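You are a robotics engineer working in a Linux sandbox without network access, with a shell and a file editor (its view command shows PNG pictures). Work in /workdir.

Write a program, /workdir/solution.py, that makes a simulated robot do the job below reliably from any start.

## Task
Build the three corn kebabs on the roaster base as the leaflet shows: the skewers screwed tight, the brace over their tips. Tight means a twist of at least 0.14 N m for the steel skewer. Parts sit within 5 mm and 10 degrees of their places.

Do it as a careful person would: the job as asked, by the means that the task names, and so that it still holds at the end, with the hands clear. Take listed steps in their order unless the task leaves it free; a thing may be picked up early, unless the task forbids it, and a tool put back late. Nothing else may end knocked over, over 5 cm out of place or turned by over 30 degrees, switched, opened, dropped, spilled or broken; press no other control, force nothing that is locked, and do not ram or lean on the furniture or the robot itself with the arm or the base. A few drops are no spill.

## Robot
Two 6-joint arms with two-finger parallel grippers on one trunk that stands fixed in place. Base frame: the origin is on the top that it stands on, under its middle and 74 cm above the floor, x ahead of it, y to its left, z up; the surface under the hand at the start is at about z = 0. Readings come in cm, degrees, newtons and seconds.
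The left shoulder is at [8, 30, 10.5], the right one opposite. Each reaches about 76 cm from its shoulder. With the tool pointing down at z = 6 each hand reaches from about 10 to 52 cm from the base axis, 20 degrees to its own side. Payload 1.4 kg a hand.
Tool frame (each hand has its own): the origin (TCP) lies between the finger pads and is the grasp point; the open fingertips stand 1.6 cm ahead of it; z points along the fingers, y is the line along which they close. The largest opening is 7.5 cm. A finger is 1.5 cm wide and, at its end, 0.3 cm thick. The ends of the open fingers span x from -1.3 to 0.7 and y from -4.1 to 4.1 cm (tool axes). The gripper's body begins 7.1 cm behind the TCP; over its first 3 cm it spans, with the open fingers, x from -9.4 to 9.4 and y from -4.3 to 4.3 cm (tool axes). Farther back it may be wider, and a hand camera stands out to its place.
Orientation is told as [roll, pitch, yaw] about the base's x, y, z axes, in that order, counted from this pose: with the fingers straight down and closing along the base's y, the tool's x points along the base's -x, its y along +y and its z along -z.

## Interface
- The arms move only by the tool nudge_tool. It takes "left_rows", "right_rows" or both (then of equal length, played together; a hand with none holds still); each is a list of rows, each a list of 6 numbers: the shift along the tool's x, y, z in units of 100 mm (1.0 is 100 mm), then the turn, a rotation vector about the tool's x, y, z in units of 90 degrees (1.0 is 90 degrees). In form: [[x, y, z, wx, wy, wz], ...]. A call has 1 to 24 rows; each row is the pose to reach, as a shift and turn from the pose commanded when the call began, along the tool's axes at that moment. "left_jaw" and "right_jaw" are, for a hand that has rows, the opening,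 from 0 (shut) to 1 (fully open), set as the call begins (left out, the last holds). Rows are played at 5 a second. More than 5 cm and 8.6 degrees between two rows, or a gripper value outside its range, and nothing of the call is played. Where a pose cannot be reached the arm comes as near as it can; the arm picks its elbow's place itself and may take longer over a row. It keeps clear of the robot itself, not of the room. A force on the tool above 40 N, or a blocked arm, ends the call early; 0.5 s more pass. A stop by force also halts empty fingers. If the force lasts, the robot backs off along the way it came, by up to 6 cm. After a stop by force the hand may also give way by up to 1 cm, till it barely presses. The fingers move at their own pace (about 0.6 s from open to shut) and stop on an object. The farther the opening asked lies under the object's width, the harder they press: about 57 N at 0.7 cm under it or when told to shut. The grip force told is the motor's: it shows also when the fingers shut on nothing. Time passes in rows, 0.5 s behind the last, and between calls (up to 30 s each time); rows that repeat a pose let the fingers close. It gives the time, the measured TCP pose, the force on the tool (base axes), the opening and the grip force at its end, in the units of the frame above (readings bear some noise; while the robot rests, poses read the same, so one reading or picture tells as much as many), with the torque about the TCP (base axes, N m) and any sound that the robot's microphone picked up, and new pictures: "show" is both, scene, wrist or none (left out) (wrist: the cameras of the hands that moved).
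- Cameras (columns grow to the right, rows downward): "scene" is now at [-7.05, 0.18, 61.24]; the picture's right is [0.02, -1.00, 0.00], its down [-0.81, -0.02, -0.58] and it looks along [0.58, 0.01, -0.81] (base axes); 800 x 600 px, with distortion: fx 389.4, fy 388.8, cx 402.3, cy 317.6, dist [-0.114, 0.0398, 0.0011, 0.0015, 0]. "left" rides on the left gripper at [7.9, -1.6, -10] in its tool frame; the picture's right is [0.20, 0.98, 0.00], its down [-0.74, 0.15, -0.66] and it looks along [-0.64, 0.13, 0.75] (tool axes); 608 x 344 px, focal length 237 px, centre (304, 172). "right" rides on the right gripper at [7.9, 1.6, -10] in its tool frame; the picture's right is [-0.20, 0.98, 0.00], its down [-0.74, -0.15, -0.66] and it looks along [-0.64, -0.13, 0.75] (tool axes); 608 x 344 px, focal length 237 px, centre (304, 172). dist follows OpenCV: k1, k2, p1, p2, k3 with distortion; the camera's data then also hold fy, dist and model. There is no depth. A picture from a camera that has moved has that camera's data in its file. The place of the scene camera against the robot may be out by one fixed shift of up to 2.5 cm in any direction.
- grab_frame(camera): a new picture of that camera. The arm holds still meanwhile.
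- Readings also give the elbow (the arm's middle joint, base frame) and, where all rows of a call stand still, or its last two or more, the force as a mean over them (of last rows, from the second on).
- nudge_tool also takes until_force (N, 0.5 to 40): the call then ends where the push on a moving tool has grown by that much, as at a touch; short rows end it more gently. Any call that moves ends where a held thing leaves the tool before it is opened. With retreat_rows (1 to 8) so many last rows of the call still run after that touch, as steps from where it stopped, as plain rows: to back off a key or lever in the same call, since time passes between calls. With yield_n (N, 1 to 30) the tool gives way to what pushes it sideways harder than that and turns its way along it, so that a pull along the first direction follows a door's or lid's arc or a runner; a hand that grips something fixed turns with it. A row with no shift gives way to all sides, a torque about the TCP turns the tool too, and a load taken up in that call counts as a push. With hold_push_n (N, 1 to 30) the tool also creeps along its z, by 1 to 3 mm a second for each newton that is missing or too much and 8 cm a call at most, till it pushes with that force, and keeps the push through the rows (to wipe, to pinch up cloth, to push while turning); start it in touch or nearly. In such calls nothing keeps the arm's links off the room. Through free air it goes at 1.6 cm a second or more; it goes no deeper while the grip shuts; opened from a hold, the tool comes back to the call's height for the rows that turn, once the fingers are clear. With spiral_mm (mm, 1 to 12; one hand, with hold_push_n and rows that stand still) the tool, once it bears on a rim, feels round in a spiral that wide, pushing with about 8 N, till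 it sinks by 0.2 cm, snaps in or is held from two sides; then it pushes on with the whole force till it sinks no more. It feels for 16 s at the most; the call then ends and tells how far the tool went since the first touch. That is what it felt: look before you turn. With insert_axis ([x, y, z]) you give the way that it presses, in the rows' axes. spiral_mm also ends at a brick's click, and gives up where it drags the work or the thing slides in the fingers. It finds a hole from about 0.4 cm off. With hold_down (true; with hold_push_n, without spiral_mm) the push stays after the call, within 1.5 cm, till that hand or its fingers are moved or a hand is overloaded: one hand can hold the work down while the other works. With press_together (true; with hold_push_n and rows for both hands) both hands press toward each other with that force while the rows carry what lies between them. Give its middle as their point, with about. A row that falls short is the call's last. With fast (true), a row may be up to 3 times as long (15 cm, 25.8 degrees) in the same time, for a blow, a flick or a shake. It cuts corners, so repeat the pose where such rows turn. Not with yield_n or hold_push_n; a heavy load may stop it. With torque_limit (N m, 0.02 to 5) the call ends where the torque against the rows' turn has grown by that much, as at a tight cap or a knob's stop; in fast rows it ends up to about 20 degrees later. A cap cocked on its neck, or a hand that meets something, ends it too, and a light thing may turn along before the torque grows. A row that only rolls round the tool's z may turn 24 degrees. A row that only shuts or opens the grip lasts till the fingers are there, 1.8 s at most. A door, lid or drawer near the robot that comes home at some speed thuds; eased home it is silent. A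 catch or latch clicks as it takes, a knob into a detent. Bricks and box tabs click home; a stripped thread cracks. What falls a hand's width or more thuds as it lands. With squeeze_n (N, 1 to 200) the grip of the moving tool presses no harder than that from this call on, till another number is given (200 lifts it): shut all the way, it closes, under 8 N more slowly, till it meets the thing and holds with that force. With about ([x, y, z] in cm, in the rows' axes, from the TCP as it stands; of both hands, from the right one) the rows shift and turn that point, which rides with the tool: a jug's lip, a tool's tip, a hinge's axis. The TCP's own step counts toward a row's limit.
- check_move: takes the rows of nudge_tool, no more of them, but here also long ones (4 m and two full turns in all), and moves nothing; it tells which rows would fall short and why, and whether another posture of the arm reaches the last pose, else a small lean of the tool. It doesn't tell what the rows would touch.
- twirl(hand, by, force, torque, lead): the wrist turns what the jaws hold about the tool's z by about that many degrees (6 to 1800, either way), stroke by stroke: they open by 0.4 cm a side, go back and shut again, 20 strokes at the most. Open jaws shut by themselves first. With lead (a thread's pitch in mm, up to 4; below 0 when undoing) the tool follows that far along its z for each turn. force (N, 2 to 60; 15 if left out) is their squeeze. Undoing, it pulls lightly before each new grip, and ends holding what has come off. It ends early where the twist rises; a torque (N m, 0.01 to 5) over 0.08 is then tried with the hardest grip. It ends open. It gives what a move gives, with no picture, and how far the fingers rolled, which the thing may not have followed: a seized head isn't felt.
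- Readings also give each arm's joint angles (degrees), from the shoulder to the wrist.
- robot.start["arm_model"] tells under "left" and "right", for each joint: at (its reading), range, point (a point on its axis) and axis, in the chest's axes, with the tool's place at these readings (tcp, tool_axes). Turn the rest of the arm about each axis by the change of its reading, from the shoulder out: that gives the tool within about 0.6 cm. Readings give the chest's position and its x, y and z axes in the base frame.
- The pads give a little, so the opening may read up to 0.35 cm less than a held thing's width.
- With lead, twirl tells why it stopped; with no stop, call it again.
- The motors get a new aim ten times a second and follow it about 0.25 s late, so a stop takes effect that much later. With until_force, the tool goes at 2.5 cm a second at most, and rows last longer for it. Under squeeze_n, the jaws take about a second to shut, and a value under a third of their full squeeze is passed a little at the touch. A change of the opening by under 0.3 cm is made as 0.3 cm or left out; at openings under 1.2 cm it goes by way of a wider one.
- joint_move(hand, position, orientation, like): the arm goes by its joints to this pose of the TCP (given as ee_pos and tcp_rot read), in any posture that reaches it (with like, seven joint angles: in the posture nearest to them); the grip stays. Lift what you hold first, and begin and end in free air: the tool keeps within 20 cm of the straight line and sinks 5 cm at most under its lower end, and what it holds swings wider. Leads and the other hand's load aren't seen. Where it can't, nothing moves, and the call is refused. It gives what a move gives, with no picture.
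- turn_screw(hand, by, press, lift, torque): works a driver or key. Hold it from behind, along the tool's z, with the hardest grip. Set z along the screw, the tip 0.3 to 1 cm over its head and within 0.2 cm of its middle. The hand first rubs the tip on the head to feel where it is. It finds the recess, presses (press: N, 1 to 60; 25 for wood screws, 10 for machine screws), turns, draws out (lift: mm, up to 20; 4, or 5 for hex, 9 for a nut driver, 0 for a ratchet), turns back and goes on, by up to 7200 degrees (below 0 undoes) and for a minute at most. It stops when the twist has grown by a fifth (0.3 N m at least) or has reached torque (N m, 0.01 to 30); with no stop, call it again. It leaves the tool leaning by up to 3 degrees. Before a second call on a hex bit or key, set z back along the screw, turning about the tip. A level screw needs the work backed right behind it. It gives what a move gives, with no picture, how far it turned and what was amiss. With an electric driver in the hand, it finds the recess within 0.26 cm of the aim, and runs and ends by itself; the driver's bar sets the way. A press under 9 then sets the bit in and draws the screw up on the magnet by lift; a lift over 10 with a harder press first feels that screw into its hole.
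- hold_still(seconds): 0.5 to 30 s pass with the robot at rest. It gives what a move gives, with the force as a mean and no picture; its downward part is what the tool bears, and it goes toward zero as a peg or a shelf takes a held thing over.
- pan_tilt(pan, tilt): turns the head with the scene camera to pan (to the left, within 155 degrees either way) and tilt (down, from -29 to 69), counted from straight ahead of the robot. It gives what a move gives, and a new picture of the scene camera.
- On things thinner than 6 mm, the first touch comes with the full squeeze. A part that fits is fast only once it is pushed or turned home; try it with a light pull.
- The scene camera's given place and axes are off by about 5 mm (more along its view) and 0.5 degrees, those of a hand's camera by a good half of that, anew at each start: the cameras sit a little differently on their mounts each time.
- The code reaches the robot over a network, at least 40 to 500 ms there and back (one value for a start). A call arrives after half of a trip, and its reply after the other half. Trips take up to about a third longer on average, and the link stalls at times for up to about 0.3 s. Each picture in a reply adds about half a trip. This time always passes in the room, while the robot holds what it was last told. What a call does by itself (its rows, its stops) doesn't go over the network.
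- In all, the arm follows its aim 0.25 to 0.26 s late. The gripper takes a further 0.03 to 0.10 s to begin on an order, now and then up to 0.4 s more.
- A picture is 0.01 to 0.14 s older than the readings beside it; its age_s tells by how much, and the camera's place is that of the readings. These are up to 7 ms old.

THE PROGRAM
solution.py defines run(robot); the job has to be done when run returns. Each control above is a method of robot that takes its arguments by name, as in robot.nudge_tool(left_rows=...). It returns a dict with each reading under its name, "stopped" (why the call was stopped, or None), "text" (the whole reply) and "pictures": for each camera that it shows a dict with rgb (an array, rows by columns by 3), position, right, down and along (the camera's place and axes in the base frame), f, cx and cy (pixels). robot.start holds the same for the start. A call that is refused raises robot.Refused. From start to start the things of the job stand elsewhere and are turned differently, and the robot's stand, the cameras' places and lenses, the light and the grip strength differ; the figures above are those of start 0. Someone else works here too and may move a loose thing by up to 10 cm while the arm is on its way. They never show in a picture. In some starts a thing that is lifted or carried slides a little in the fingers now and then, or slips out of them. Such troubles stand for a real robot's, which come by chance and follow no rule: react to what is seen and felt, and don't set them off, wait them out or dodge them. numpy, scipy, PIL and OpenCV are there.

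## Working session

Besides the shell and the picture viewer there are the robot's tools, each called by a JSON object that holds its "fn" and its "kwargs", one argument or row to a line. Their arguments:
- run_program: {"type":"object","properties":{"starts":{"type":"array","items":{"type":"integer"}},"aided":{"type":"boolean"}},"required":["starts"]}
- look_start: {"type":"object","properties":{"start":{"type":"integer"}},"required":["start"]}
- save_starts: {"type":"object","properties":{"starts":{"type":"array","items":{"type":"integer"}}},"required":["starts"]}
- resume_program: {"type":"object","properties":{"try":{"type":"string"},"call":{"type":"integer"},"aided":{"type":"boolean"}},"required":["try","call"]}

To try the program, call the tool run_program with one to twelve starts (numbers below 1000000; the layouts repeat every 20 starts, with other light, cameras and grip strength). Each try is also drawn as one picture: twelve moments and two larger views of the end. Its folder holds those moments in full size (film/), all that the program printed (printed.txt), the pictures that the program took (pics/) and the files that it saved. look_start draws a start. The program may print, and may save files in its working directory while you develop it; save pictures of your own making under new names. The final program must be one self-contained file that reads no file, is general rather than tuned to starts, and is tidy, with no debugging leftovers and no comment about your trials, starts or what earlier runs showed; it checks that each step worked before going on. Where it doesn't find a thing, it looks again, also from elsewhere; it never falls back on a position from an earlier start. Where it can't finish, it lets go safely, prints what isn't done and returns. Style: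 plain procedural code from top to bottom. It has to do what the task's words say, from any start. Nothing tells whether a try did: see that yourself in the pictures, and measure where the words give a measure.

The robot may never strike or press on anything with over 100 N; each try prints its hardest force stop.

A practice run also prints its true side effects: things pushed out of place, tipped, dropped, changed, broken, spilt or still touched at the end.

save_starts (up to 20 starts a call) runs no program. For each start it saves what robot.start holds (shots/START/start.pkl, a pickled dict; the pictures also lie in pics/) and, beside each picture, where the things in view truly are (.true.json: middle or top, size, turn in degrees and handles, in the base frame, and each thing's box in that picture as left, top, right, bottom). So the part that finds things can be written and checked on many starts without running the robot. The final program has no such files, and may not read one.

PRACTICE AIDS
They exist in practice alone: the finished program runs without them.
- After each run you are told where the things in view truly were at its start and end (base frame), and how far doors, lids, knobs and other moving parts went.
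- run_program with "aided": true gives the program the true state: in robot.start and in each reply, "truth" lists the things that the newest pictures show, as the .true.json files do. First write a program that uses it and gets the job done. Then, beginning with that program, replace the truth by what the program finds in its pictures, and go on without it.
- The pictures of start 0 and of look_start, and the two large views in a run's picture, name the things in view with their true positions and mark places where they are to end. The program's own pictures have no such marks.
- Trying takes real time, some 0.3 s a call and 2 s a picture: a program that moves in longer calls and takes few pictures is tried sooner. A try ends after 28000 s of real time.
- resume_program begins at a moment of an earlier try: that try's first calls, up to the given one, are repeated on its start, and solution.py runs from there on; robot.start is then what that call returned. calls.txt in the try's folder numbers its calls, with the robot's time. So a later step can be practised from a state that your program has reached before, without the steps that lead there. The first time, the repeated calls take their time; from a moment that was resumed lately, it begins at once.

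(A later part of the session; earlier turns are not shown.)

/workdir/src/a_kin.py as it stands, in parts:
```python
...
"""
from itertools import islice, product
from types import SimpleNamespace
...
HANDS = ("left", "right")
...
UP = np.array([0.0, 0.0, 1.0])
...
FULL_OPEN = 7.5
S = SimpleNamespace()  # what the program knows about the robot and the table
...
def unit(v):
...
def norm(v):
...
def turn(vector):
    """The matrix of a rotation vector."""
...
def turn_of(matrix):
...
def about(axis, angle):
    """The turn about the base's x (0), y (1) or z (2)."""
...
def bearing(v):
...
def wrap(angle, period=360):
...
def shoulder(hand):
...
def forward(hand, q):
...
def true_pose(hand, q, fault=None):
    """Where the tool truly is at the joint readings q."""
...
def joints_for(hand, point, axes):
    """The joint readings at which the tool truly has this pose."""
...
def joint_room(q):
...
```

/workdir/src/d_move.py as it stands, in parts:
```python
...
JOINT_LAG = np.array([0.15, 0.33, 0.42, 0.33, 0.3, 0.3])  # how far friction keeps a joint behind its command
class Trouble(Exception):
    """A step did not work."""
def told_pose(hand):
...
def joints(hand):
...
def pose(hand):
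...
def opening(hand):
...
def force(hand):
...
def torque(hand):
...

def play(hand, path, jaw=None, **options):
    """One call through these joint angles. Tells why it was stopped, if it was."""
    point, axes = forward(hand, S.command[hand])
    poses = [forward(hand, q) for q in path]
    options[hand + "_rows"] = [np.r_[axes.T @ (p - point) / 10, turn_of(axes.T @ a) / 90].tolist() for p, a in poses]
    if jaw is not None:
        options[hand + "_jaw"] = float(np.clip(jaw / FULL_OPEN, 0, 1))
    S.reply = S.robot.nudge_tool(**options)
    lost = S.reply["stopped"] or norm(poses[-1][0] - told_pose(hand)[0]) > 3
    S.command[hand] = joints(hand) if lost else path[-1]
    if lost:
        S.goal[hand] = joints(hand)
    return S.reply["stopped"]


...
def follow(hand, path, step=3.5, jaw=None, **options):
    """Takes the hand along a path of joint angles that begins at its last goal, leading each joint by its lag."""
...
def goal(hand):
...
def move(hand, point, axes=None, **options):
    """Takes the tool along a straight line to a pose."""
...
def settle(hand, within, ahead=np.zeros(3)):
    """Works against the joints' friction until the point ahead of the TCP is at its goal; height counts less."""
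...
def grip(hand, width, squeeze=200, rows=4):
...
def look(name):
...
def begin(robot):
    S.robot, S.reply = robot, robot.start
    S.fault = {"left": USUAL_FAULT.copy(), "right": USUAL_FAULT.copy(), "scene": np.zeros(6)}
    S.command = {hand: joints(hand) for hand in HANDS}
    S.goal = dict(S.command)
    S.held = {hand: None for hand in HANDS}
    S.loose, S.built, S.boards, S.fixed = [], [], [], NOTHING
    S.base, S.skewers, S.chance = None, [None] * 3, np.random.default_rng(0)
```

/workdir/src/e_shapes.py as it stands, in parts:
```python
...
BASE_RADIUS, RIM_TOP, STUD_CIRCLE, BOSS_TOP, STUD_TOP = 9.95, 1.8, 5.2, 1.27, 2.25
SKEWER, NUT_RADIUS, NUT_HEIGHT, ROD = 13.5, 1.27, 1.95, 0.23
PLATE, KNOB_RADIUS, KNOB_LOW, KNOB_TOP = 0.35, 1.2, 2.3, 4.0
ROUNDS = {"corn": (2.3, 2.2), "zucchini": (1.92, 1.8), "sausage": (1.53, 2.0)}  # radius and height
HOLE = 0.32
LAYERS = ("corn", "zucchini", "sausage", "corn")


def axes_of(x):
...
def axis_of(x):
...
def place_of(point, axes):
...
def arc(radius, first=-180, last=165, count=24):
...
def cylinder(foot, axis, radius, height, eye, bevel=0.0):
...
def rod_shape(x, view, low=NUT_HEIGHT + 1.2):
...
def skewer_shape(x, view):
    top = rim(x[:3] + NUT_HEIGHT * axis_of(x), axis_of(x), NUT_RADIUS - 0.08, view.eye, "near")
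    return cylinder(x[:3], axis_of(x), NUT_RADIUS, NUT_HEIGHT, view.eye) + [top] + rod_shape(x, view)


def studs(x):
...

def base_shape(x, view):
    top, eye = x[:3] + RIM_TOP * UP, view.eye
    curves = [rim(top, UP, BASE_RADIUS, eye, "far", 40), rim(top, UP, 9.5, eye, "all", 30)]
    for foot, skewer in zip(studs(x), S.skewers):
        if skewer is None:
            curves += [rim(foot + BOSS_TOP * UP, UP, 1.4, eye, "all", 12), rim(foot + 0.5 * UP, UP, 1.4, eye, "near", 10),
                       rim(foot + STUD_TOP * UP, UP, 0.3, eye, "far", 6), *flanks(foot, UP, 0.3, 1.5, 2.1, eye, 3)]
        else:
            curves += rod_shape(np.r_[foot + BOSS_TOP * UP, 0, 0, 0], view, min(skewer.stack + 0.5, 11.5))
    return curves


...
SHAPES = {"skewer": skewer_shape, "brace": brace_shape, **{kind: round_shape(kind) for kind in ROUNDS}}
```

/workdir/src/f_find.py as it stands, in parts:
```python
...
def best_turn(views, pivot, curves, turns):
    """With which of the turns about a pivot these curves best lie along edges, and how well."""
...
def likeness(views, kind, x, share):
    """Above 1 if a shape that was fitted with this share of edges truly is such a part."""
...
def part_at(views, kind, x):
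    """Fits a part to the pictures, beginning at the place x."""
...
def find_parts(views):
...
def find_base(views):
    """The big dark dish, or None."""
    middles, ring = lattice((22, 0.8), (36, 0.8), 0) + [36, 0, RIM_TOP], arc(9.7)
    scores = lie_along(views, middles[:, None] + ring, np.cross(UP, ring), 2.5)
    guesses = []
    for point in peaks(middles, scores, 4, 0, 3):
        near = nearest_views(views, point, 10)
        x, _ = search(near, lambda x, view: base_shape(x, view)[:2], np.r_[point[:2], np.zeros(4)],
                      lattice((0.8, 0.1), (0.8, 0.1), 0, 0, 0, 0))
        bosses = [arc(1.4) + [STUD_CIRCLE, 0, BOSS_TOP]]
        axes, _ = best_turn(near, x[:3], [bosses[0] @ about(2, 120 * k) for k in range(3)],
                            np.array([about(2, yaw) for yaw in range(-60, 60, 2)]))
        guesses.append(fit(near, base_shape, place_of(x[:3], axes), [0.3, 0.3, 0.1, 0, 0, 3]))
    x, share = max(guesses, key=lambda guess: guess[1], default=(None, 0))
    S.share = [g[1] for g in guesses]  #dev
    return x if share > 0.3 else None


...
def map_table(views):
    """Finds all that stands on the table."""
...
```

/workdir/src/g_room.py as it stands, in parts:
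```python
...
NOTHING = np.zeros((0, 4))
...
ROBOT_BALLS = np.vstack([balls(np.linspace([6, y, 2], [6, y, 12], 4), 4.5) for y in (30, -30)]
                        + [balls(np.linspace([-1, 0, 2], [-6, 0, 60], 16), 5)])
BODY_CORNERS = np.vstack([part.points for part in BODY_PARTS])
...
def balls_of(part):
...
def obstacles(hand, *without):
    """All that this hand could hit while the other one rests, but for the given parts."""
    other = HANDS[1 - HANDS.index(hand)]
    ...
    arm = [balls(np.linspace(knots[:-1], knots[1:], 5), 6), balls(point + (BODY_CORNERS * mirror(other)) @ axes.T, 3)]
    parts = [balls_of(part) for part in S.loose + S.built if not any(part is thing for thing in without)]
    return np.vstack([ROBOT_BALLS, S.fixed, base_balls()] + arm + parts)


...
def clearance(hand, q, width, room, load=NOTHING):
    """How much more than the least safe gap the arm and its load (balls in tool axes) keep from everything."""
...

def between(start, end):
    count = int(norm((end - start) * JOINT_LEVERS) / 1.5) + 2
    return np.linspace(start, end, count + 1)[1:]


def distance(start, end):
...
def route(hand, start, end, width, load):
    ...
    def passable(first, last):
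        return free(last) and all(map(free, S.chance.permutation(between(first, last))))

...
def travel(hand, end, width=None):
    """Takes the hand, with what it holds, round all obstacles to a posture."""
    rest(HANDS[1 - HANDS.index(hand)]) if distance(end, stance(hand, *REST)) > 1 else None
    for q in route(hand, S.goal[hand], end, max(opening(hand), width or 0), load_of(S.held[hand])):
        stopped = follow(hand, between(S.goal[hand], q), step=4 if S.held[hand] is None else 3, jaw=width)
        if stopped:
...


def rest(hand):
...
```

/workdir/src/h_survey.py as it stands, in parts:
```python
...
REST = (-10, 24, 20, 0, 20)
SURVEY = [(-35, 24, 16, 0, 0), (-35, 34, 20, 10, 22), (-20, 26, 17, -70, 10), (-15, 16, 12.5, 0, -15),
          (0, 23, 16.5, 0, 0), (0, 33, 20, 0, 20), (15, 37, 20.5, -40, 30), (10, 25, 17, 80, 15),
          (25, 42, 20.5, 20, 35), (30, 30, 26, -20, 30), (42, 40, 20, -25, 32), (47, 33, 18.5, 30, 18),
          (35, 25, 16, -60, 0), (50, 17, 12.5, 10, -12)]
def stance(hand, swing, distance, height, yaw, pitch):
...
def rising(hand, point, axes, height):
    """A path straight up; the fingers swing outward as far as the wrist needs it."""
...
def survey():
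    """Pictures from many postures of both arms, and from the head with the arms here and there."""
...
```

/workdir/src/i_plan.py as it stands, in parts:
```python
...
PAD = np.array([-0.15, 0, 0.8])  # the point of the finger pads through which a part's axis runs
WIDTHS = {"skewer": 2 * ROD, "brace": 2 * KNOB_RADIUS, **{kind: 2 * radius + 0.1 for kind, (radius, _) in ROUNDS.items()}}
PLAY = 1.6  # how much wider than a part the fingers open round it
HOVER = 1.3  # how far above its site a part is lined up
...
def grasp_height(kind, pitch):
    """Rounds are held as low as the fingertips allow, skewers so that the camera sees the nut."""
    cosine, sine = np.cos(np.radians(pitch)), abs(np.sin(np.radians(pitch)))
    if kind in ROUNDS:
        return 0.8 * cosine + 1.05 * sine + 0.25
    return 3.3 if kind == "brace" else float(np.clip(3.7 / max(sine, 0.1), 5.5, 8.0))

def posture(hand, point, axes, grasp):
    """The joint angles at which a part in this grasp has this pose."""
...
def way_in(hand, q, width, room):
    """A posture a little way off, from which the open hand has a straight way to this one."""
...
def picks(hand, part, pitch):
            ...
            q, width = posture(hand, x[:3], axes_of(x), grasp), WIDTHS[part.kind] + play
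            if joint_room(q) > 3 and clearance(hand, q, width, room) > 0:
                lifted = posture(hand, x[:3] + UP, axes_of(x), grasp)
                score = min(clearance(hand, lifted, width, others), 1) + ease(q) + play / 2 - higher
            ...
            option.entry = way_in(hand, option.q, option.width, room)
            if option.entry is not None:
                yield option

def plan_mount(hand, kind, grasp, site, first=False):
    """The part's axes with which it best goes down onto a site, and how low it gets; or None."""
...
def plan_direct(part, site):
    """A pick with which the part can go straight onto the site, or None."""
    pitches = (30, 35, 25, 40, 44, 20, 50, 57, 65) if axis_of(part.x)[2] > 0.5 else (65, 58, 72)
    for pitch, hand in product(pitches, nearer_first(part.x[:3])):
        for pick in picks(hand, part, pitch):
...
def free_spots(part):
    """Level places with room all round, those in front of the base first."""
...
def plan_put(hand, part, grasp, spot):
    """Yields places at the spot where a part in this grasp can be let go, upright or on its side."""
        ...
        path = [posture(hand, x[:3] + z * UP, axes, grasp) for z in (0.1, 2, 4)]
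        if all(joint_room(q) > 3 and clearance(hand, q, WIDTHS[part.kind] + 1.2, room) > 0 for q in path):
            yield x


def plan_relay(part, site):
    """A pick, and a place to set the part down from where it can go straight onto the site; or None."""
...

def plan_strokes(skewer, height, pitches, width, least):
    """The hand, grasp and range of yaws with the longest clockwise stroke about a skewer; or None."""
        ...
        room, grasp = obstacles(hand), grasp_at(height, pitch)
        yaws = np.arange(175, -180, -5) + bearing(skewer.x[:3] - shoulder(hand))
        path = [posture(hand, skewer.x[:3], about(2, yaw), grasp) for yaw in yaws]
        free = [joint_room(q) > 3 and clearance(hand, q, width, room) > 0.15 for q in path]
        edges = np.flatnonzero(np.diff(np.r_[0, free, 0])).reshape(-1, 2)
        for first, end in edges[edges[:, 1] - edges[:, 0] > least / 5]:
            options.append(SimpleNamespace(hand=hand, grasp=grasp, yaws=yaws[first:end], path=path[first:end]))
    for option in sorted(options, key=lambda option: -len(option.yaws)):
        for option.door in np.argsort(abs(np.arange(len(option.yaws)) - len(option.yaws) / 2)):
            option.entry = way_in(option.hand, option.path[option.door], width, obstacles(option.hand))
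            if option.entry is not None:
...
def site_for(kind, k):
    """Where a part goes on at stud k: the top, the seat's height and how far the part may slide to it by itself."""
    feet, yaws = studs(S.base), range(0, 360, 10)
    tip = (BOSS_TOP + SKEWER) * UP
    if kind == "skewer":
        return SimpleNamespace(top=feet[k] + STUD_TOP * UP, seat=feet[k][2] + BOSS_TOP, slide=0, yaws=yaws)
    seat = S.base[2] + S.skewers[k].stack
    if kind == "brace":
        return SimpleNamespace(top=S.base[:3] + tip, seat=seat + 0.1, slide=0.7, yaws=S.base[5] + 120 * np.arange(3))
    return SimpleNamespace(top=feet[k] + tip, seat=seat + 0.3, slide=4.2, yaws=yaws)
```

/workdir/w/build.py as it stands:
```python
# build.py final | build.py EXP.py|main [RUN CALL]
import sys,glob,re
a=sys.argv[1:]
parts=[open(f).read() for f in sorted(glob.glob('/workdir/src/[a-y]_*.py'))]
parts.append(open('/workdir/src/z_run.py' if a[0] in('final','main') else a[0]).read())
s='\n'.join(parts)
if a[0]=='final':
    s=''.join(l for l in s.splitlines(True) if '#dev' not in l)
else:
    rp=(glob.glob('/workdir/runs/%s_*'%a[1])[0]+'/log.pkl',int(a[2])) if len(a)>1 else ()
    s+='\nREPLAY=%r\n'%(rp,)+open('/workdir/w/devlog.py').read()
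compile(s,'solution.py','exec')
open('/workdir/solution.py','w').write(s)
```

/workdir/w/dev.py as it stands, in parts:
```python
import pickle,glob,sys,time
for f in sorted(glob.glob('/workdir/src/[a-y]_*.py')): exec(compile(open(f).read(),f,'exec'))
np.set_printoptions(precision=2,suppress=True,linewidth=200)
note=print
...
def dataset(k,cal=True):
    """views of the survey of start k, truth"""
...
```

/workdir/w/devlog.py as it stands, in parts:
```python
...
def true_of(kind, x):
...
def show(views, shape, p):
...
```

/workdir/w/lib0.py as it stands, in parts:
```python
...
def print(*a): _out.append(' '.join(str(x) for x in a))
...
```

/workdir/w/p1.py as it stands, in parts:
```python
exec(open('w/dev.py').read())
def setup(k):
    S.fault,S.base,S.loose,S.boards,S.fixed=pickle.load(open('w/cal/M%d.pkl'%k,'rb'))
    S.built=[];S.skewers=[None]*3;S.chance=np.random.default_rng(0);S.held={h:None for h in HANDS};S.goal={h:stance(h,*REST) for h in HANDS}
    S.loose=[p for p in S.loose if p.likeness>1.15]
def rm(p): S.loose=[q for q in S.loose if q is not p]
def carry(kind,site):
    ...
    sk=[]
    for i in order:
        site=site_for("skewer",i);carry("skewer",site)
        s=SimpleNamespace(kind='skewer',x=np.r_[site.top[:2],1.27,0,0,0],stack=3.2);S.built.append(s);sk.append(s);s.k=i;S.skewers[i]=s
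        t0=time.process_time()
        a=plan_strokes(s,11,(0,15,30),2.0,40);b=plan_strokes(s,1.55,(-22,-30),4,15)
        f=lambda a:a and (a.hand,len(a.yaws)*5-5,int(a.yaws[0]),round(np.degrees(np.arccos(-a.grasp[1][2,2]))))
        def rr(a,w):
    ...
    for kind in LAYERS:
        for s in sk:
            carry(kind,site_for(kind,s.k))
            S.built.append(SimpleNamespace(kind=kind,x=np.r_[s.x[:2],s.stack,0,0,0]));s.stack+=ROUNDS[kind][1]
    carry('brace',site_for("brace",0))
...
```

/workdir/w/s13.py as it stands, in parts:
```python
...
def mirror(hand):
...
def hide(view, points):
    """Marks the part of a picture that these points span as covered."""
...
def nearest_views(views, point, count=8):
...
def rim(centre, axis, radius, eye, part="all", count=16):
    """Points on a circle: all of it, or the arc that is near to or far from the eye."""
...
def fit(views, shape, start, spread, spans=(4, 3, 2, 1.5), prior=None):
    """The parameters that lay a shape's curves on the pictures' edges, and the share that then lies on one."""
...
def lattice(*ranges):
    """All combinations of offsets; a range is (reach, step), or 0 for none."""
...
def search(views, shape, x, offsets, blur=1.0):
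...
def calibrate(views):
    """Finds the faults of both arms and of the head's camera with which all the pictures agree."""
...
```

```bash
cd /workdir && cp -r src w/src_015 && python3 - <<'E'
import re
def sub(f,a,b,n=1):
    p='/workdir/src/'+f;s=open(p).read();assert s.count(a)>=1,(f,a);open(p,'w').write(s.replace(a,b) if n==0 else s.replace(a,b,n))
sub('a_kin.py','from itertools import','import re\nfrom itertools import')
# ---- moving
sub('d_move.py','''def play(hand, path, jaw=None, **options):
    """One call through these joint angles. Tells why it was stopped, if it was."""
    point, axes = forward(hand, S.command[hand])
    poses = [forward(hand, q) for q in path]
    options[hand + "_rows"] = [np.r_[axes.T @ (p - point) / 10, turn_of(axes.T @ a) / 90].tolist() for p, a in poses]
    if jaw is not None:
        options[hand + "_jaw"] = float(np.clip(jaw / FULL_OPEN, 0, 1))
    S.reply = S.robot.nudge_tool(**options)
    lost = S.reply["stopped"] or norm(poses[-1][0] - told_pose(hand)[0]) > 3
    S.command[hand] = joints(hand) if lost else path[-1]
    if lost:
        S.goal[hand] = joints(hand)
    return S.reply["stopped"]
''','''def rows_for(hand, path):
    point, axes = forward(hand, S.command[hand])
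    poses = [forward(hand, q) for q in path]
    return {hand + "_rows": [np.r_[axes.T @ (p - point) / 10, turn_of(axes.T @ a) / 90].tolist() for p, a in poses]}


def play(hand, path, jaw=None, **options):
    """One call through these joint angles. Tells why it did not get to their end, if it did not."""
    if jaw is not None:
        options[hand + "_jaw"] = float(np.clip(jaw / FULL_OPEN, 0, 1))
    S.reply = S.robot.nudge_tool(**rows_for(hand, path), **options)
    short = "out of reach" in S.reply["text"] or norm(forward(hand, path[-1])[0] - told_pose(hand)[0]) > 3
    stopped = S.reply["stopped"] or ("it fell short" if short else None)
    S.command[hand] = path[-1]
    if stopped:
        S.command[hand] = S.goal[hand] = joints(hand)
    return stopped
''')
sub('d_move.py','''    S.loose, S.built, S.boards, S.fixed = [], [], [], NOTHING
    S.base, S.skewers, S.chance = None, [None] * 3, np.random.default_rng(0)''','''    S.loose, S.boards, S.fixed = [], [], NOTHING
    S.base, S.stacks = None, [[], [], []]  # the kinds of the parts that are on each stud, from the bottom up
    S.failed, S.chance = [], np.random.default_rng(0)''')
# ---- shapes
sub('e_shapes.py','13.5, 1.27, 1.95, 0.23','13.5, 1.29, 1.95, 0.2')
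sub('e_shapes.py','''LAYERS = ("corn", "zucchini", "sausage", "corn")
''','''LAYERS = ("corn", "zucchini", "sausage", "corn")
HEIGHTS = {"skewer": NUT_HEIGHT, "brace": 0, **{kind: height for kind, (_, height) in ROUNDS.items()}}
''')
sub('e_shapes.py','''    top = rim(x[:3] + NUT_HEIGHT * axis_of(x), axis_of(x), NUT_RADIUS - 0.08, view.eye, "near")
    return cylinder(x[:3], axis_of(x), NUT_RADIUS, NUT_HEIGHT, view.eye) + [top] + rod_shape(x, view)
''','''    top = rim(x[:3] + (NUT_HEIGHT - 0.09) * axis_of(x), axis_of(x), NUT_RADIUS, view.eye, "near")
    return cylinder(x[:3], axis_of(x), NUT_RADIUS + 0.01, NUT_HEIGHT, view.eye, 0.03) + [top] + rod_shape(x, view)
''')
sub('e_shapes.py','''def base_shape(x, view):''','''def stack_top(stack):
    return BOSS_TOP + sum(HEIGHTS[kind] for kind in stack)


def seat(kind, k, below):
    """The place of a part on stud k over the given ones. The brace counts as being on any one stud."""
    foot = S.base[:3] if kind == "brace" else studs(S.base)[k]
    return np.r_[foot + stack_top(below) * UP, S.base[3:]]


def built():
    return [SimpleNamespace(kind=kind, x=seat(kind, k, stack[:level]))
            for k, stack in enumerate(S.stacks) for level, kind in enumerate(stack)]


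def base_shape(x, view):''')
sub('e_shapes.py','''    for foot, skewer in zip(studs(x), S.skewers):
        if skewer is None:''','''    for foot, stack in zip(studs(x), S.stacks):
        if not stack:''')
sub('e_shapes.py','min(skewer.stack + 0.5, 11.5)','stack_top(stack) + 0.5')
# ---- finding
sub('f_find.py','''        bosses = [arc(1.4) + [STUD_CIRCLE, 0, BOSS_TOP]]
        axes, _ = best_turn(near, x[:3], [bosses[0] @ about(2, 120 * k) for k in range(3)],
                            np.array([about(2, yaw) for yaw in range(-60, 60, 2)]))
''','''        marks = [foot + (np.linspace((stack_top(stack) + 1) * UP, 14.5 * UP, 24) if stack else arc(1.4) + BOSS_TOP * UP)
                 for foot, stack in zip(studs(np.zeros(6)), S.stacks)]
        yaws = np.arange(-60, 60, 1.5) + (0 if S.base is None else S.base[5])
        axes, _ = best_turn(near, x[:3], marks, np.array([about(2, yaw) for yaw in yaws]))
''')
# ---- room
sub('g_room.py','S.loose + S.built','S.loose + built()')
sub('g_room.py','''def between(start, end):''','''def allowed(hand, path):
    """Whether the robot lets the arm take these postures; it is asked about those that come near its body."""
    corners = [point + (BODY_CORNERS * mirror(hand)) @ axes.T for point, axes in (forward(hand, q) for q in path)]
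    near = [q for q, points in zip(path, corners) if (cdist(points, ROBOT_BALLS[:, :3]) - ROBOT_BALLS[:, 3]).min() < 8.5]
    if not near:
        return True
    lead_in = np.linspace(S.command[hand], near[0], 4)[1:-1]
    answer = S.robot.check_move(**rows_for(hand, [*lead_in, *near[::-(len(near) // 20 + 1)][::-1]]))["text"]
    return all(int(row) <= len(lead_in) for row in re.findall(r"\\d+", answer.split("(")[0]))


def between(start, end):''')
sub('g_room.py','''        return free(last) and all(map(free, S.chance.permutation(between(first, last))))''','''        path = between(first, last)
        return free(last) and all(map(free, S.chance.permutation(path))) and allowed(hand, path[:-1])''')
sub('g_room.py','''    rest(HANDS[1 - HANDS.index(hand)]) if distance(end, stance(hand, *REST)) > 1 else None
''','''    if distance(end, stance(hand, *REST)) > 1:
        rest(HANDS[1 - HANDS.index(hand)])
''')
# ---- survey
open('/workdir/src/h_survey.py','a').write('''

def survey_again():
    """Pictures from those postures that are clear of what now stands on the table."""
    views = [look("scene")]
    for hand in HANDS:
        room = obstacles(hand)
        for q in [stance(hand, *place) for place in SURVEY]:
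            if clearance(hand, q, FULL_OPEN, room) > 2:
                travel(hand, q, FULL_OPEN)
                views.append(look(hand))
        rest(hand)
    return views
''')
# ---- planning
sub('i_plan.py','float(np.clip(3.7 / max(sine, 0.1), 5.5, 8.0))','float(np.clip(4.3 + 0.2 * (44 - abs(pitch)), 4.3, 8))')
sub('i_plan.py','skewers so that the camera sees the nut.','skewers as low as leaves room for the tip.')
sub('i_plan.py','''            if joint_room(q) > 3 and clearance(hand, q, width, room) > 0:
                lifted''','''            if joint_room(q) > 3 and all(distance(q, bad) > 5 for bad in S.failed) and clearance(hand, q, width, room) > 0:
                lifted''')
sub('i_plan.py','''            if option.entry is not None:
                yield option''','''            if option.entry is not None and allowed(hand, [option.entry, option.q, option.q + JOINT_LAG]):
                yield option''')
sub('i_plan.py','''    pitches = (30, 35, 25, 40, 44, 20, 50, 57, 65) if axis_of(part.x)[2] > 0.5 else (65, 58, 72)
''','''    pitches = (44, 40, 48, 35, 30, 25, 20) if part.kind == "skewer" else (30, 35, 25, 40, 44, 20, 50, 57, 65)
    if axis_of(part.x)[2] < 0.5:
        pitches = (65, 58, 72)
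''')
sub('i_plan.py','''clearance(hand, q, WIDTHS[part.kind] + 1.2, room) > 0 for q in path):
            yield x''','''clearance(hand, q, WIDTHS[part.kind] + 1.2, room) > 0 for q in path):
            if allowed(hand, path):
                yield x''')
sub('i_plan.py','def plan_strokes(skewer, height','def plan_strokes(foot, height')
sub('i_plan.py','bearing(skewer.x[:3] - shoulder(hand))','bearing(foot - shoulder(hand))')
sub('i_plan.py','posture(hand, skewer.x[:3], about','posture(hand, foot, about')
sub('i_plan.py','''    feet, yaws = studs(S.base), range(0, 360, 10)
    tip = (BOSS_TOP + SKEWER) * UP
    if kind == "skewer":
        return SimpleNamespace(top=feet[k] + STUD_TOP * UP, seat=feet[k][2] + BOSS_TOP, slide=0, yaws=yaws)
    seat = S.base[2] + S.skewers[k].stack
    if kind == "brace":
        return SimpleNamespace(top=S.base[:3] + tip, seat=seat + 0.1, slide=0.7, yaws=S.base[5] + 120 * np.arange(3))
    return SimpleNamespace(top=feet[k] + tip, seat=seat + 0.3, slide=4.2, yaws=yaws)''','''    x, yaws = seat(kind, k, S.stacks[k]), range(0, 360, 10)
    top = np.r_[x[:2], S.base[2] + (STUD_TOP if kind == "skewer" else BOSS_TOP + SKEWER)]
    if kind == "skewer":
        return SimpleNamespace(top=top, seat=x[2], slide=0, yaws=yaws)
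    if kind == "brace":
        return SimpleNamespace(top=top, seat=x[2] + 0.1, slide=0.7, yaws=x[5] + 120 * np.arange(3))
    return SimpleNamespace(top=top, seat=x[2] + 0.3, slide=4.2, yaws=yaws)''')
E
cat > src/j_act.py <<'E'

# ---------------------------------------------------------------- seeing what a hand holds
# A slip is how a held part has moved since it was gripped: shifted across the fingers, along their
# closing line and along its own axis, and turned about these three through the pads.

SLIP_SPREAD = np.array([0.05, 0.08, 1, 2, 10, 3])
PIVOT_SPREAD = SLIP_SPREAD * [1, 1, 0, 1, 1, 1]


def sight(view, kind, x, reach=0.5):
    """The place of a part that stands at about x, as one picture has it; None if it is not there."""
    found, _ = search([view], SHAPES[kind], x, lattice((reach, 0.1), (reach, 0.1), 0, 0, 0, 0))
    lean = 1 if kind == "skewer" else 2
    found, share = fit([view], SHAPES[kind], found, [0.2, 0.2, 0.02, lean, lean, 3 * (kind == "brace")], (3, 2, 1.5))
    note("    sight", kind, "n", S.robot.n, found - x, "share", share, "like", likeness([view], kind, found, share), true_of(kind, found))  #dev
    show([view], SHAPES[kind], found)  #dev
    return found if likeness([view], kind, found, share) > 0.8 else None


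def holds(hand):
    return S.held[hand] is not None and opening(hand) > max(WIDTHS[S.held[hand].kind] - 1.2, 0.2)


def held_place(hand, slip):
    """The place of the held part if it has slipped so."""
    (point, axes), (offset, tool) = pose(hand), S.held[hand].gripped
    own, pad = axes @ tool.T, point + axes @ PAD
    frame = np.transpose([np.cross(axes[:, 1], own[:, 2]), axes[:, 1], own[:, 2]])
    swing = turn(frame @ slip[3:6])
    return place_of(pad + swing @ (point - own @ offset - pad + frame @ slip[:3]), swing @ own)


def grasp_on(hand, x):
    point, axes = pose(hand)
    return axes_of(x).T @ (point - x[:3]), axes_of(x).T @ axes


def variant(view, **changes):
    return SimpleNamespace(**{**vars(view), "free": view.free.copy(), "fields": {}, **changes})


def on_held(view, part):
    """The picture for fitting the held part. In its own hand's picture a round lies in front of the fingers."""
    in_front = view.name != "scene" and part.kind in ROUNDS
    return variant(view, free=view.frame if in_front else view.free, of_base=False)


def round_held(view, part, x):
    """The picture without the held part."""
    view, spheres = variant(view, of_base=True), balls_of(SimpleNamespace(kind=part.kind, x=x))
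    for centre, radius in zip(spheres[:, :3], spheres[:, 3]):
        hide(view, rim(centre, view.axes[:, 2], radius + 0.25, view.eye + UP))
    return view


def see_held(hand, view):
    """Measures how the held part sits in the fingers; gives its place. Only a clear slide along its axis counts."""
    part = S.held[hand]
    if not holds(hand):
        raise Trouble(f"the {part.kind} has slipped out of the fingers")
    view = on_held(view, part)

    def shape(slip, view):
        return SHAPES[part.kind](held_place(hand, slip), view)

    tries = [search([view], shape, np.r_[part.slip[:2], down, 0, angle, 0], lattice(0, 0, (0.3, 0.06), 0, (3, 0.75), 0), 1.5)
             for down in np.arange(-2.4, 1, 0.6) + part.slip[2] / 2 for angle in range(-24, 25, 6)]
    guesses = [part.slip, max(tries, key=lambda found: found[1])[0]]
    fits = [fit([view], shape, guess, SLIP_SPREAD, prior=np.zeros(6)) for guess in guesses]
    slip, share = fits[fits[1][1] > fits[0][1] + 0.04]
    free = slip  #dev
    if abs(slip[2] - part.slip[2]) < 0.35:
        slip, share = fit([view], shape, np.r_[slip[:2], part.slip[2], slip[3:]], PIVOT_SPREAD, prior=np.zeros(6))
    part.slip, x = slip, held_place(hand, slip)
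    note("    held", part.kind, "n", S.robot.n, "slip", part.slip, free[[2, 4]], "share", share, round(fits[0][1], 2), "at", x, true_of(part.kind, x))  #dev
    show([view], shape, part.slip)  #dev
    part.grasp = grasp_on(hand, x)
    return x


def see_site(hand, k):
    """The held part's place, and the top and yaw of its site as the arm's readings have them.
    The pictures of hand and head are fitted together; if the base has shifted, that is noted."""
    part, wrist, scene = S.held[hand], look(hand), look("scene")
    x = see_held(hand, wrist)
    views = [on_held(wrist, part), on_held(scene, part), round_held(wrist, part, x), round_held(scene, part, x)]
    base, _ = search(views[2:], base_shape, S.base, lattice((1.2, 0.2), (1.2, 0.2), 0, 0, 0, (8, 2)), 1.5)
    base, share = fit(views[2:], base_shape, base, [0.3, 0.3, 0, 0, 0, 3])
    note("    base", base - S.base, share)  #dev
    if share < 0.2:
        raise Trouble("the base is not where it was")
    if norm((base - S.base) * [1, 1, 0, 0, 0, 0.15]) > 0.25:
        S.base = base

    def shape(p, view):
        drift, shift = np.r_[p[6:9], 0, 0, 0], np.r_[p[9:11], 0, 0, 0, p[11]]
        if view.of_base:
            return base_shape(S.base + shift - drift * (view.name == hand), view)
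        return SHAPES[part.kind](held_place(hand, p) + drift * (view.name != hand), view)

    p, _ = fit(views, shape, np.r_[part.slip, np.zeros(6)], np.r_[PIVOT_SPREAD, [0.1] * 5, 0.7], prior=np.zeros(12))
    shares = [fit([view], shape, p, np.eye(12)[0] * 1e-3, (1.5,))[1] for view in views]  #dev
    x = held_place(hand, p)
    part.slip, part.grasp = p[:6], grasp_on(hand, x)
    top = S.base[:3] + np.r_[p[9:11], 0] - p[6:9] + about(2, p[11]) @ (site_for(part.kind, k).top - S.base[:3])
    note("    site", p, "shares", np.array(shares), "off", x[:3] - top)  #dev
    show(views, shape, p)  #dev
    return x, top, S.base[5] + p[11]


# ---------------------------------------------------------------- taking parts and putting them on

SQUEEZE = {"skewer": 200, "brace": 40, **{kind: 6 for kind in ROUNDS}}
LOW_HOVER = 0.45
PRESS = 1.0  # how far below a site's top a part is sent; the soft arm turns that into a light push


def bring(hand, point, axes, **options):
    """Takes the held part along a straight line to a pose."""
    offset, tool = S.held[hand].grasp
    return move(hand, point + axes @ offset, axes @ tool, **options)


def take(pick):
    """Grips a part and lifts it."""
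    hand, part = pick.hand, pick.part
    note("take", part.kind, hand, pick.x, "pitch", round(np.degrees(np.arccos(-pick.grasp[1][2, 2]))), "n", S.robot.n, "t", S.reply["time"])  #dev
    travel(hand, pick.entry, pick.width)
    x = sight(look(hand), part.kind, pick.x)
    S.failed.append(pick.q)
    if x is None:
        raise Trouble(f"the {part.kind} is not where it was")
    axes = axes_of(np.r_[pick.x[:5], x[5]])
    point = x[:3] + axes @ pick.grasp[0]
    stopped = move(hand, point + 0.7 * unit(goal(hand)[0] - point), axes @ pick.grasp[1], step=1.2)
    stopped = stopped or move(hand, point, step=1)
    if stopped or norm(pose(hand)[0] - point) > 0.9:
        raise Trouble(f"the {hand} hand is held up on its way to the {part.kind}")
    settle(hand, 0.13)
    width = grip(hand, 0, SQUEEZE[part.kind], 8)
    note("    width", width)  #dev
    if not max(WIDTHS[part.kind] - 0.6, 0.15) < width < WIDTHS[part.kind] + 0.4:
        raise Trouble(f"the fingers have not got the {part.kind}")
    S.failed.pop()
    S.held[hand], S.loose = part, [other for other in S.loose if other is not part]
    across = pose(hand)[1][:, 1]
    part.slip = np.zeros(6)
    part.gripped = grasp_on(hand, x + np.r_[across * (across @ (pose(hand)[0] - x[:3] - axes @ pick.grasp[0])), 0, 0, 0])
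    see_held(hand, look(hand))
    move(hand, goal(hand)[0] + 2.8 * UP, step=1)
    see_held(hand, look(hand))


def line_up(hand, k):
    """Brings the held part to just over its site; gives the site's top."""
    for count in range(4):
        x, top, yaw = see_site(hand, k)
        axes = about(2, x[5] + (wrap(yaw - x[5], 120) if S.held[hand].kind == "brace" else 0))
        miss = x[:3] - top - LOW_HOVER * UP
        if count and norm(miss * [1, 1, 0.4]) < 0.15 and norm(turn_of(axes.T @ axes_of(x))) < 1.5:
            break
        if miss[2] < -0.2 or miss[2] < 0.6 and norm(miss[:2]) > 0.6:
            move(hand, goal(hand)[0] + (0.8 - miss[2]) * UP, step=1)
        bring(hand, top + LOW_HOVER * UP, axes, step=0.8)
        offset, tool = S.held[hand].grasp
        settle(hand, 0.1, -tool.T @ offset)
    return top


def has_sunk(hand, top):
    """Whether the held part has gone onto its site, by the readings and by a picture."""
    note("    press", held_place(hand, S.held[hand].slip)[:3] - top, force(hand))  #dev
    if held_place(hand, S.held[hand].slip)[2] > top[2] - 0.55:
        return False
    miss = see_held(hand, look(hand))[:3] - top
    return miss[2] < -0.5 and norm(miss[:2]) < 0.7


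def feel_in(hand, top):
    """Presses the held part lightly on its site and moves it round in growing circles till it sinks."""
    move(hand, goal(hand)[0] - (LOW_HOVER + PRESS) * UP, step=0.4)
    (centre, axes), radii = goal(hand), (0.05, 0.17, 0.27, 0.35, 0.42, 0.5)
    if has_sunk(hand, top):
        return True
    for inner, outer in zip(radii, radii[1:]):
        points = centre + np.linspace(inner, outer, 17)[:, None] * arc(1, 0, 360, 17)
        follow(hand, [joints_for(hand, point, axes) for point in points], step=0.22)
        if has_sunk(hand, top):
            move(hand, centre, step=0.3)
            return True
    move(hand, centre + (PRESS + 1.6) * UP, step=0.8)
    return False


def leave(hand, width):
    """Opens the fingers so far and draws the hand away."""
    grip(hand, width, rows=3)
    S.held[hand] = None
    way_out = way_in(hand, S.goal[hand], width, obstacles(hand))
    if way_out is None:
        note("    no way out")  #dev
        follow(hand, rising(hand, *goal(hand), goal(hand)[0][2] + 5), step=1.2)
    else:
        move(hand, *true_pose(hand, way_out), step=1.5)


def mount(hand, k):
    """Puts the held part on at stud k."""
    part = S.held[hand]
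    site, x = site_for(part.kind, k), seat(part.kind, k, S.stacks[k])
    plan = plan_mount(hand, part.kind, part.grasp, site)
    if plan is None:
        raise Trouble(f"the {part.kind} cannot be put on as it is held")
    note("mount", part.kind, k, site.top, "low", plan.low, "n", S.robot.n)  #dev
    hovers = [posture(hand, site.top + height * UP, plan.axes, part.grasp) for height in (3, 2.2, HOVER)]
    travel(hand, next(q for q in hovers if joint_room(q) > 2))
    if not any(feel_in(hand, line_up(hand, k)) for _ in range(3)):
        raise Trouble(f"the {part.kind} does not go on")
    if part.kind != "skewer":
        move(hand, goal(hand)[0] - (site.top[2] - PRESS - plan.low) * UP, step=0.8)
    note("    low", held_place(hand, part.slip), force(hand))  #dev
    x = seat(part.kind, k, S.stacks[k])
    S.stacks[k] = S.stacks[k] + [part.kind]
    leave(hand, WIDTHS[part.kind] + 1.2)
    if sight(look(hand), part.kind, x + np.r_[0.25 * (part.kind == "skewer") * UP, 0, 0, 0]) is None:
        note("    NOT SEEN")  #dev


def put_down(hand, x):
    part = S.held[hand]
    note("put down", part.kind, x, "n", S.robot.n)  #dev
    travel(hand, posture(hand, x[:3] + 4 * UP, axes_of(x), part.grasp))
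    see_held(hand, look(hand))
    bring(hand, x[:3] + 0.6 * UP, axes_of(x), step=1.2)
    settle(hand, 0.15)
    bring(hand, x[:3] - 0.1 * UP, axes_of(x), step=0.5)
    part.x = x
    S.loose.append(part)
    leave(hand, WIDTHS[part.kind] + 1.2)
    found = sight(look(hand), part.kind, x, 1.0)
    part.x = x if found is None else found


def fetch(kind, k):
    """Takes a part of this kind so that it can go on at stud k, if need be by way of a free spot; gives the hand."""
    site = site_for(kind, k)
    parts = sorted([part for part in S.loose if part.kind == kind],
                   key=lambda part: norm(part.x[:3] - S.base[:3]) + 100 * (part.likeness < 1.15))
    for _ in range(2):
        for part in parts:
            pick = plan_direct(part, site)
            if pick:
                take(pick)
                return pick.hand
        relay = next(filter(None, (plan_relay(part, site) for part in parts)), None)
        if relay is None:
            break
        take(relay[0])
        put_down(relay[0].hand, relay[1])
    raise Trouble(f"no {kind} is found within reach")


# ---------------------------------------------------------------- screwing a skewer tight

def turn_skewer(plan, degrees, squeeze, **options):
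    """Turns a skewer clockwise stroke by stroke, by so many degrees or till the twist has stopped two
    strokes in a row; tells whether it has."""
    hand, path, stops = plan.hand, plan.path, 0
    note("turn", hand, plan.yaws[[0, -1]], "n", S.robot.n, "t", S.reply["time"])  #dev
    travel(hand, plan.entry, plan.width + PLAY)
    move(hand, *true_pose(hand, path[plan.door]), step=1.2)
    at = plan.door
    while degrees > 0 and stops < 2:
        follow(hand, path[at::-1])
        settle(hand, 0.12)
        if abs(grip(hand, 0, squeeze, 5) - plan.width) > 0.3:
            note("    width", opening(hand))  #dev
            raise Trouble("the fingers have not got the skewer")
        held = opening(hand)  #dev
        stopped = follow(hand, path, **options)
        if stopped and "torque" not in stopped:
            raise Trouble(f"the {hand} hand was stopped in turning the skewer: {stopped}")
        stops, degrees = stops + 1 if stopped else 0, degrees - 5 * (len(path) - 1)
        at = int(np.argmin([norm(q - S.goal[hand]) for q in path]))
        note("    stroke", held, bool(stopped), 5 * at, torque(hand), force(hand))  #dev
        grip(hand, plan.width + PLAY, rows=2)
    follow(hand, path[at:plan.door] + path[at:plan.door:-1] + [path[plan.door]])
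    move(hand, *true_pose(hand, plan.entry), step=1.5)
    return stops == 2


def screw(k):
    """Spins the skewer down by its rod, then tightens it by its nut."""
    foot = seat("skewer", k, [])[:3]
    spin = plan_strokes(foot, 11, (0, 15, 30), 2 * ROD, 40)
    tighten = plan_strokes(foot, 1.55, (-22, -30), 2 * NUT_RADIUS - 0.1, 20)
    if spin is None or tighten is None:
        raise Trouble("there is no room for turning the skewer")
    turn_skewer(spin, 1150, 30, step=2)
    if not turn_skewer(tighten, 1300, 40, step=0.5, torque_limit=0.2):
        raise Trouble("the skewer does not get tight")
    rest(tighten.hand)
E
cat > src/z_run.py <<'E'

# ---------------------------------------------------------------- the job

def clear_hands():
    """Sets down what a hand still holds, and takes both hands to rest."""
    for hand in HANDS:
        part = S.held[hand]
        if holds(hand):
            places = (x for above in (0, 0.8) for spot in islice(free_spots(part), 60)
                      for x in plan_put(hand, part, part.grasp, spot + above * UP))
            for x in islice(places, 1):
                put_down(hand, x)
            if holds(hand):
                raise Trouble(f"there is no place to set the {part.kind} down")
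        elif distance(S.goal[hand], stance(hand, *REST)) > 1:
            leave(hand, opening(hand) + 1)
        rest(hand)


def take_stock(kind, k, below):
    """Finds the base and the loose parts anew, and whether the part that was being put on is on."""
    views = survey_again()
    S.stacks[k] = below
    base = find_base(views)
    if base is None:
        raise Trouble("the roaster base is not found")
    S.base, x = base, None
    x = seat(kind, k, below)
    found = part_at(nearest_views(views, x[:3] + UP), kind, x)
    note("stock", kind, found.x - x, found.likeness, S.base)  #dev
    if found.likeness > 0.8 and norm(found.x[:3] - x[:3]) < 0.6:
        S.stacks[k] = below + [kind]
    S.loose = [part for part in find_parts(views) if all(norm(part.x[:3] - other.x[:3]) > 1.5 for other in built())]
    note("    loose", [(part.kind, part.x) for part in S.loose])  #dev


def put_on(kind, k):
    """Puts a part on at stud k; after any trouble it looks over the table and begins again."""
    below = S.stacks[k]
    for attempt in range(6):
        try:
            if attempt:
                clear_hands()
                take_stock(kind, k, below)
            if S.stacks[k] == below:
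                mount(fetch(kind, k), k)
            if kind == "skewer":
                screw(k)
            return
        except (Trouble, S.robot.Refused) as trouble:
            note("TROUBLE", trouble, "n", S.robot.n, "t", S.reply["time"])  #dev
            last = trouble
    raise Trouble(last)


def run(robot):
    begin(robot)
    views = survey()
    calibrate(views)
    map_table(views)
    del views
    order = np.argsort(-np.linalg.norm(studs(S.base) - shoulder("right"), axis=1))
    for kind, k in [*product(("skewer", *LAYERS), order), ("brace", 0)]:
        put_on(kind, k)
    clear_hands()
    note("DONE t", S.reply["time"])  #dev
E
python3 - <<'E'
def sub(f,a,b,n=1):
    p='/workdir/'+f;s=open(p).read();assert s.count(a)>=1,(f,a);open(p,'w').write(s.replace(a,b) if n==0 else s.replace(a,b,n))
sub('src/i_plan.py','def plan_strokes(foot, height, pitches, width, least):','def plan_strokes(foot, height, pitches, width, least):')
sub('src/i_plan.py','clearance(hand, q, width, room) > 0.15 for q in path]','clearance(hand, q, width + PLAY, room) > 0.15 for q in path]')
sub('src/i_plan.py','SimpleNamespace(hand=hand, grasp=grasp, yaws=yaws[first:end]','SimpleNamespace(hand=hand, width=width, yaws=yaws[first:end]')
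sub('src/i_plan.py','option.path[option.door], width, obstacles','option.path[option.door], width + PLAY, obstacles')
sub('w/dev.py','S.skewers=[None]*3;','S.stacks=[[],[],[]];S.base=None;S.failed=[];')
s=open('/workdir/w/p1.py').read()
s=s.replace('S.built=[];S.skewers=[None]*3;','S.stacks=[[],[],[]];S.failed=[];').replace("def rm(p)","allowed=lambda h,p:True\ndef rm(p)")
s=s.replace("s=SimpleNamespace(kind='skewer',x=np.r_[site.top[:2],1.27,0,0,0],stack=3.2);S.built.append(s);sk.append(s);s.k=i;S.skewers[i]=s","s=seat('skewer',i,[])[:3];S.stacks[i]=['skewer']")
s=s.replace("2.0,40)","0.4,40)").replace("(-22,-30),4,15)","(-22,-30),2.48,20)").replace(",round(np.degrees(np.arccos(-a.grasp[1][2,2])))","")
s=s.replace("for s in sk:\n            carry(kind,site_for(kind,s.k))\n            S.built.append(SimpleNamespace(kind=kind,x=np.r_[s.x[:2],s.stack,0,0,0]));s.stack+=ROUNDS[kind][1]","for i in order:\n            carry(kind,site_for(kind,i));S.stacks[i].append(kind)")
open('/workdir/w/p1.py','w').write(s)
E
(python3 w/t9.py 0 1 2 4 5 6 7 8 9 10 > w/a.txt 2>&1 & python3 w/t9.py 11 12 13 14 15 16 17 18 19 > w/b.txt 2>&1; wait); cat w/a.txt w/b.txt | cut -c1-200
```

```text
start 0 cpu 15.7 [3, 1, 6, 3, 3] 440 []
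start 1 cpu 14.8 [3, 1, 6, 3, 3] 477 []
start 2 cpu 14.6 [3, 1, 6, 3, 3] 470 []
start 4 cpu 19.0 [3, 1, 6, 3, 3] 475 [('corn', 0.67, np.float64(0.78))]
start 5 cpu 19.2 [3, 1, 6, 3, 3] 450 [('sausage', 0.66, np.float64(0.82))]
start 6 cpu 16.1 [3, 1, 6, 3, 3] 437 []
start 7 cpu 18.6 [3, 1, 6, 3, 4] 410 [('sausage', 0.66, np.float64(0.33))]
start 8 cpu 13.4 [3, 1, 6, 3, 3] 447 []
start 9 cpu 14.1 [3, 1, 6, 3, 3] 442 []
start 10 cpu 15.6 [3, 1, 6, 3, 3] 479 []
start 11 cpu 14.3 [3, 1, 6, 3, 3] 472 []
start 12 cpu 13.4 [3, 1, 6, 3, 3] 417 []
start 13 cpu 14.4 [3, 1, 6, 3, 3] 457 []
start 14 cpu 20.9 [3, 1, 6, 3, 3] 487 [('sausage', 0.67, np.float64(0.88))]
start 15 cpu 14.6 [3, 1, 6, 3, 3] 413 []
start 16 cpu 15.7 [3, 1, 6, 3, 3] 460 []
start 17 cpu 13.7 [3, 1, 6, 3, 3] 464 []
start 18 cpu 14.7 [3, 1, 6, 3, 3] 474 [('corn', 0.68, np.float64(0.85))]
start 19 cpu 14.4 [3, 1, 6, 3, 3] 470 []
```

```bash
cd /workdir; (timeout 560 python3 w/p1.py 0 1 2 4 5 6 7 8 9 10 > w/a.txt 2>&1 & timeout 560 python3 w/p1.py 11 12 13 14 15 16 17 18 19 > w/b.txt 2>&1; wait); cat w/a.txt w/b.txt | grep -E "^start|NO|relay|None|Error|lowhover|pitch (5|6)" | cut -c1-150; cat w/a.txt w/b.txt | grep skewer | grep -o "pitch [0-9]*" | sort | uniq -c;  cat w/a.txt w/b.txt | grep brace | grep -o "pitch [0-9]*" | sort | uniq -c
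```

```text
start 0 [32.25 -0.33  0.06  0.    0.   -0.89]
    corn relay left [15.34 30.5   0.08  0.    0.    0.  ] -> [  16.      0.      0.      0.      0.   -111.57]
start 1 [36.04  7.35  0.1   0.    0.   -0.67]
    lowhover
start 2 [39.25  4.53  0.04  0.    0.   -2.28]
start 4 [39.71  8.42 -0.    0.    0.   -3.89]
    sausage right [ 52.86 -15.99   0.57  33.56  -2.65] pitch 50 w 1.0 slide 0.0 yaw 50 routes 1 3 cpu 0.4 0.7
start 5 [39.99 -0.56  0.01  0.    0.   -7.6 ]
    lowhover
start 6 [32.69 18.53  0.06  0.    0.    0.06]
start 7 [37.45 -6.1   0.01  0.    0.    0.01]
    lowhover
    sausage relay right [32.56  4.41  1.59 -3.4  89.88  0.  ] -> [ 22.    -6.     1.53  49.92  74.88 -33.69]
    sausage left [22.   -6.    1.53 49.92 74.88] pitch 65 w 1.6 slide 0.0 yaw -40 routes 1 4 cpu 1.3 0.6
    lowhover
start 8 [37.13  0.57 -0.06  0.    0.    0.11]
start 9 [36.62  5.69  0.04  0.    0.    0.66]
    lowhover
    lowhover
start 10 [39.53 13.55 -0.01  0.    0.   -0.65]
start 11 [39.46 12.56  0.02  0.    0.   -3.41]
    lowhover
start 12 [37.66 -6.72 -0.03  0.    0.   -0.82]
    lowhover
    lowhover
    lowhover
start 13 [38.24  7.86  0.02  0.    0.   -2.85]
    lowhover
    lowhover
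start 14 [37.78 14.97  0.05  0.    0.   -8.57]
    lowhover
start 15 [41.27 -4.86 -0.1   0.    0.    2.17]
    lowhover
    lowhover
    lowhover
start 16 [39.36  9.97  0.08  0.    0.   -1.06]
start 17 [32.24  3.94  0.06  0.    0.    0.78]
start 18 [32.94  8.16  0.01  0.    0.    6.58]
    lowhover
    lowhover
    corn relay left [13.94 37.07 -0.1   0.    0.    0.  ] -> [  16.      8.      0.      0.      0.   -145.56]
start 19 [32.5   9.04  0.04  0.    0.   -0.21]
    lowhover
    lowhover
     57 pitch 44
     19 pitch 30
```

```bash
cd /workdir && cat > w/t31.py <<'E'
exec(open('w/dev.py').read())
import resource
m=lambda:resource.getrusage(0).ru_maxrss//1024
print(m());V,T=dataset(0,False);print(m());t=time.process_time();calibrate(V);print(m(),time.process_time()-t);map_table(V);print(m(),time.process_time()-t)
E
python3 w/t31.py; free -m; python3 w/build.py main
```

```text
86
153
calibrated 535 spots [0.17 0.35] slack [0.08 0.03 0.02 0.02 0.03 0.03]
358 34.521635818
388 49.848802886
               total        used        free      shared  buff/cache   available
Mem:            3984         366        3496          13         347        3617
Swap:              0           0           0
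```

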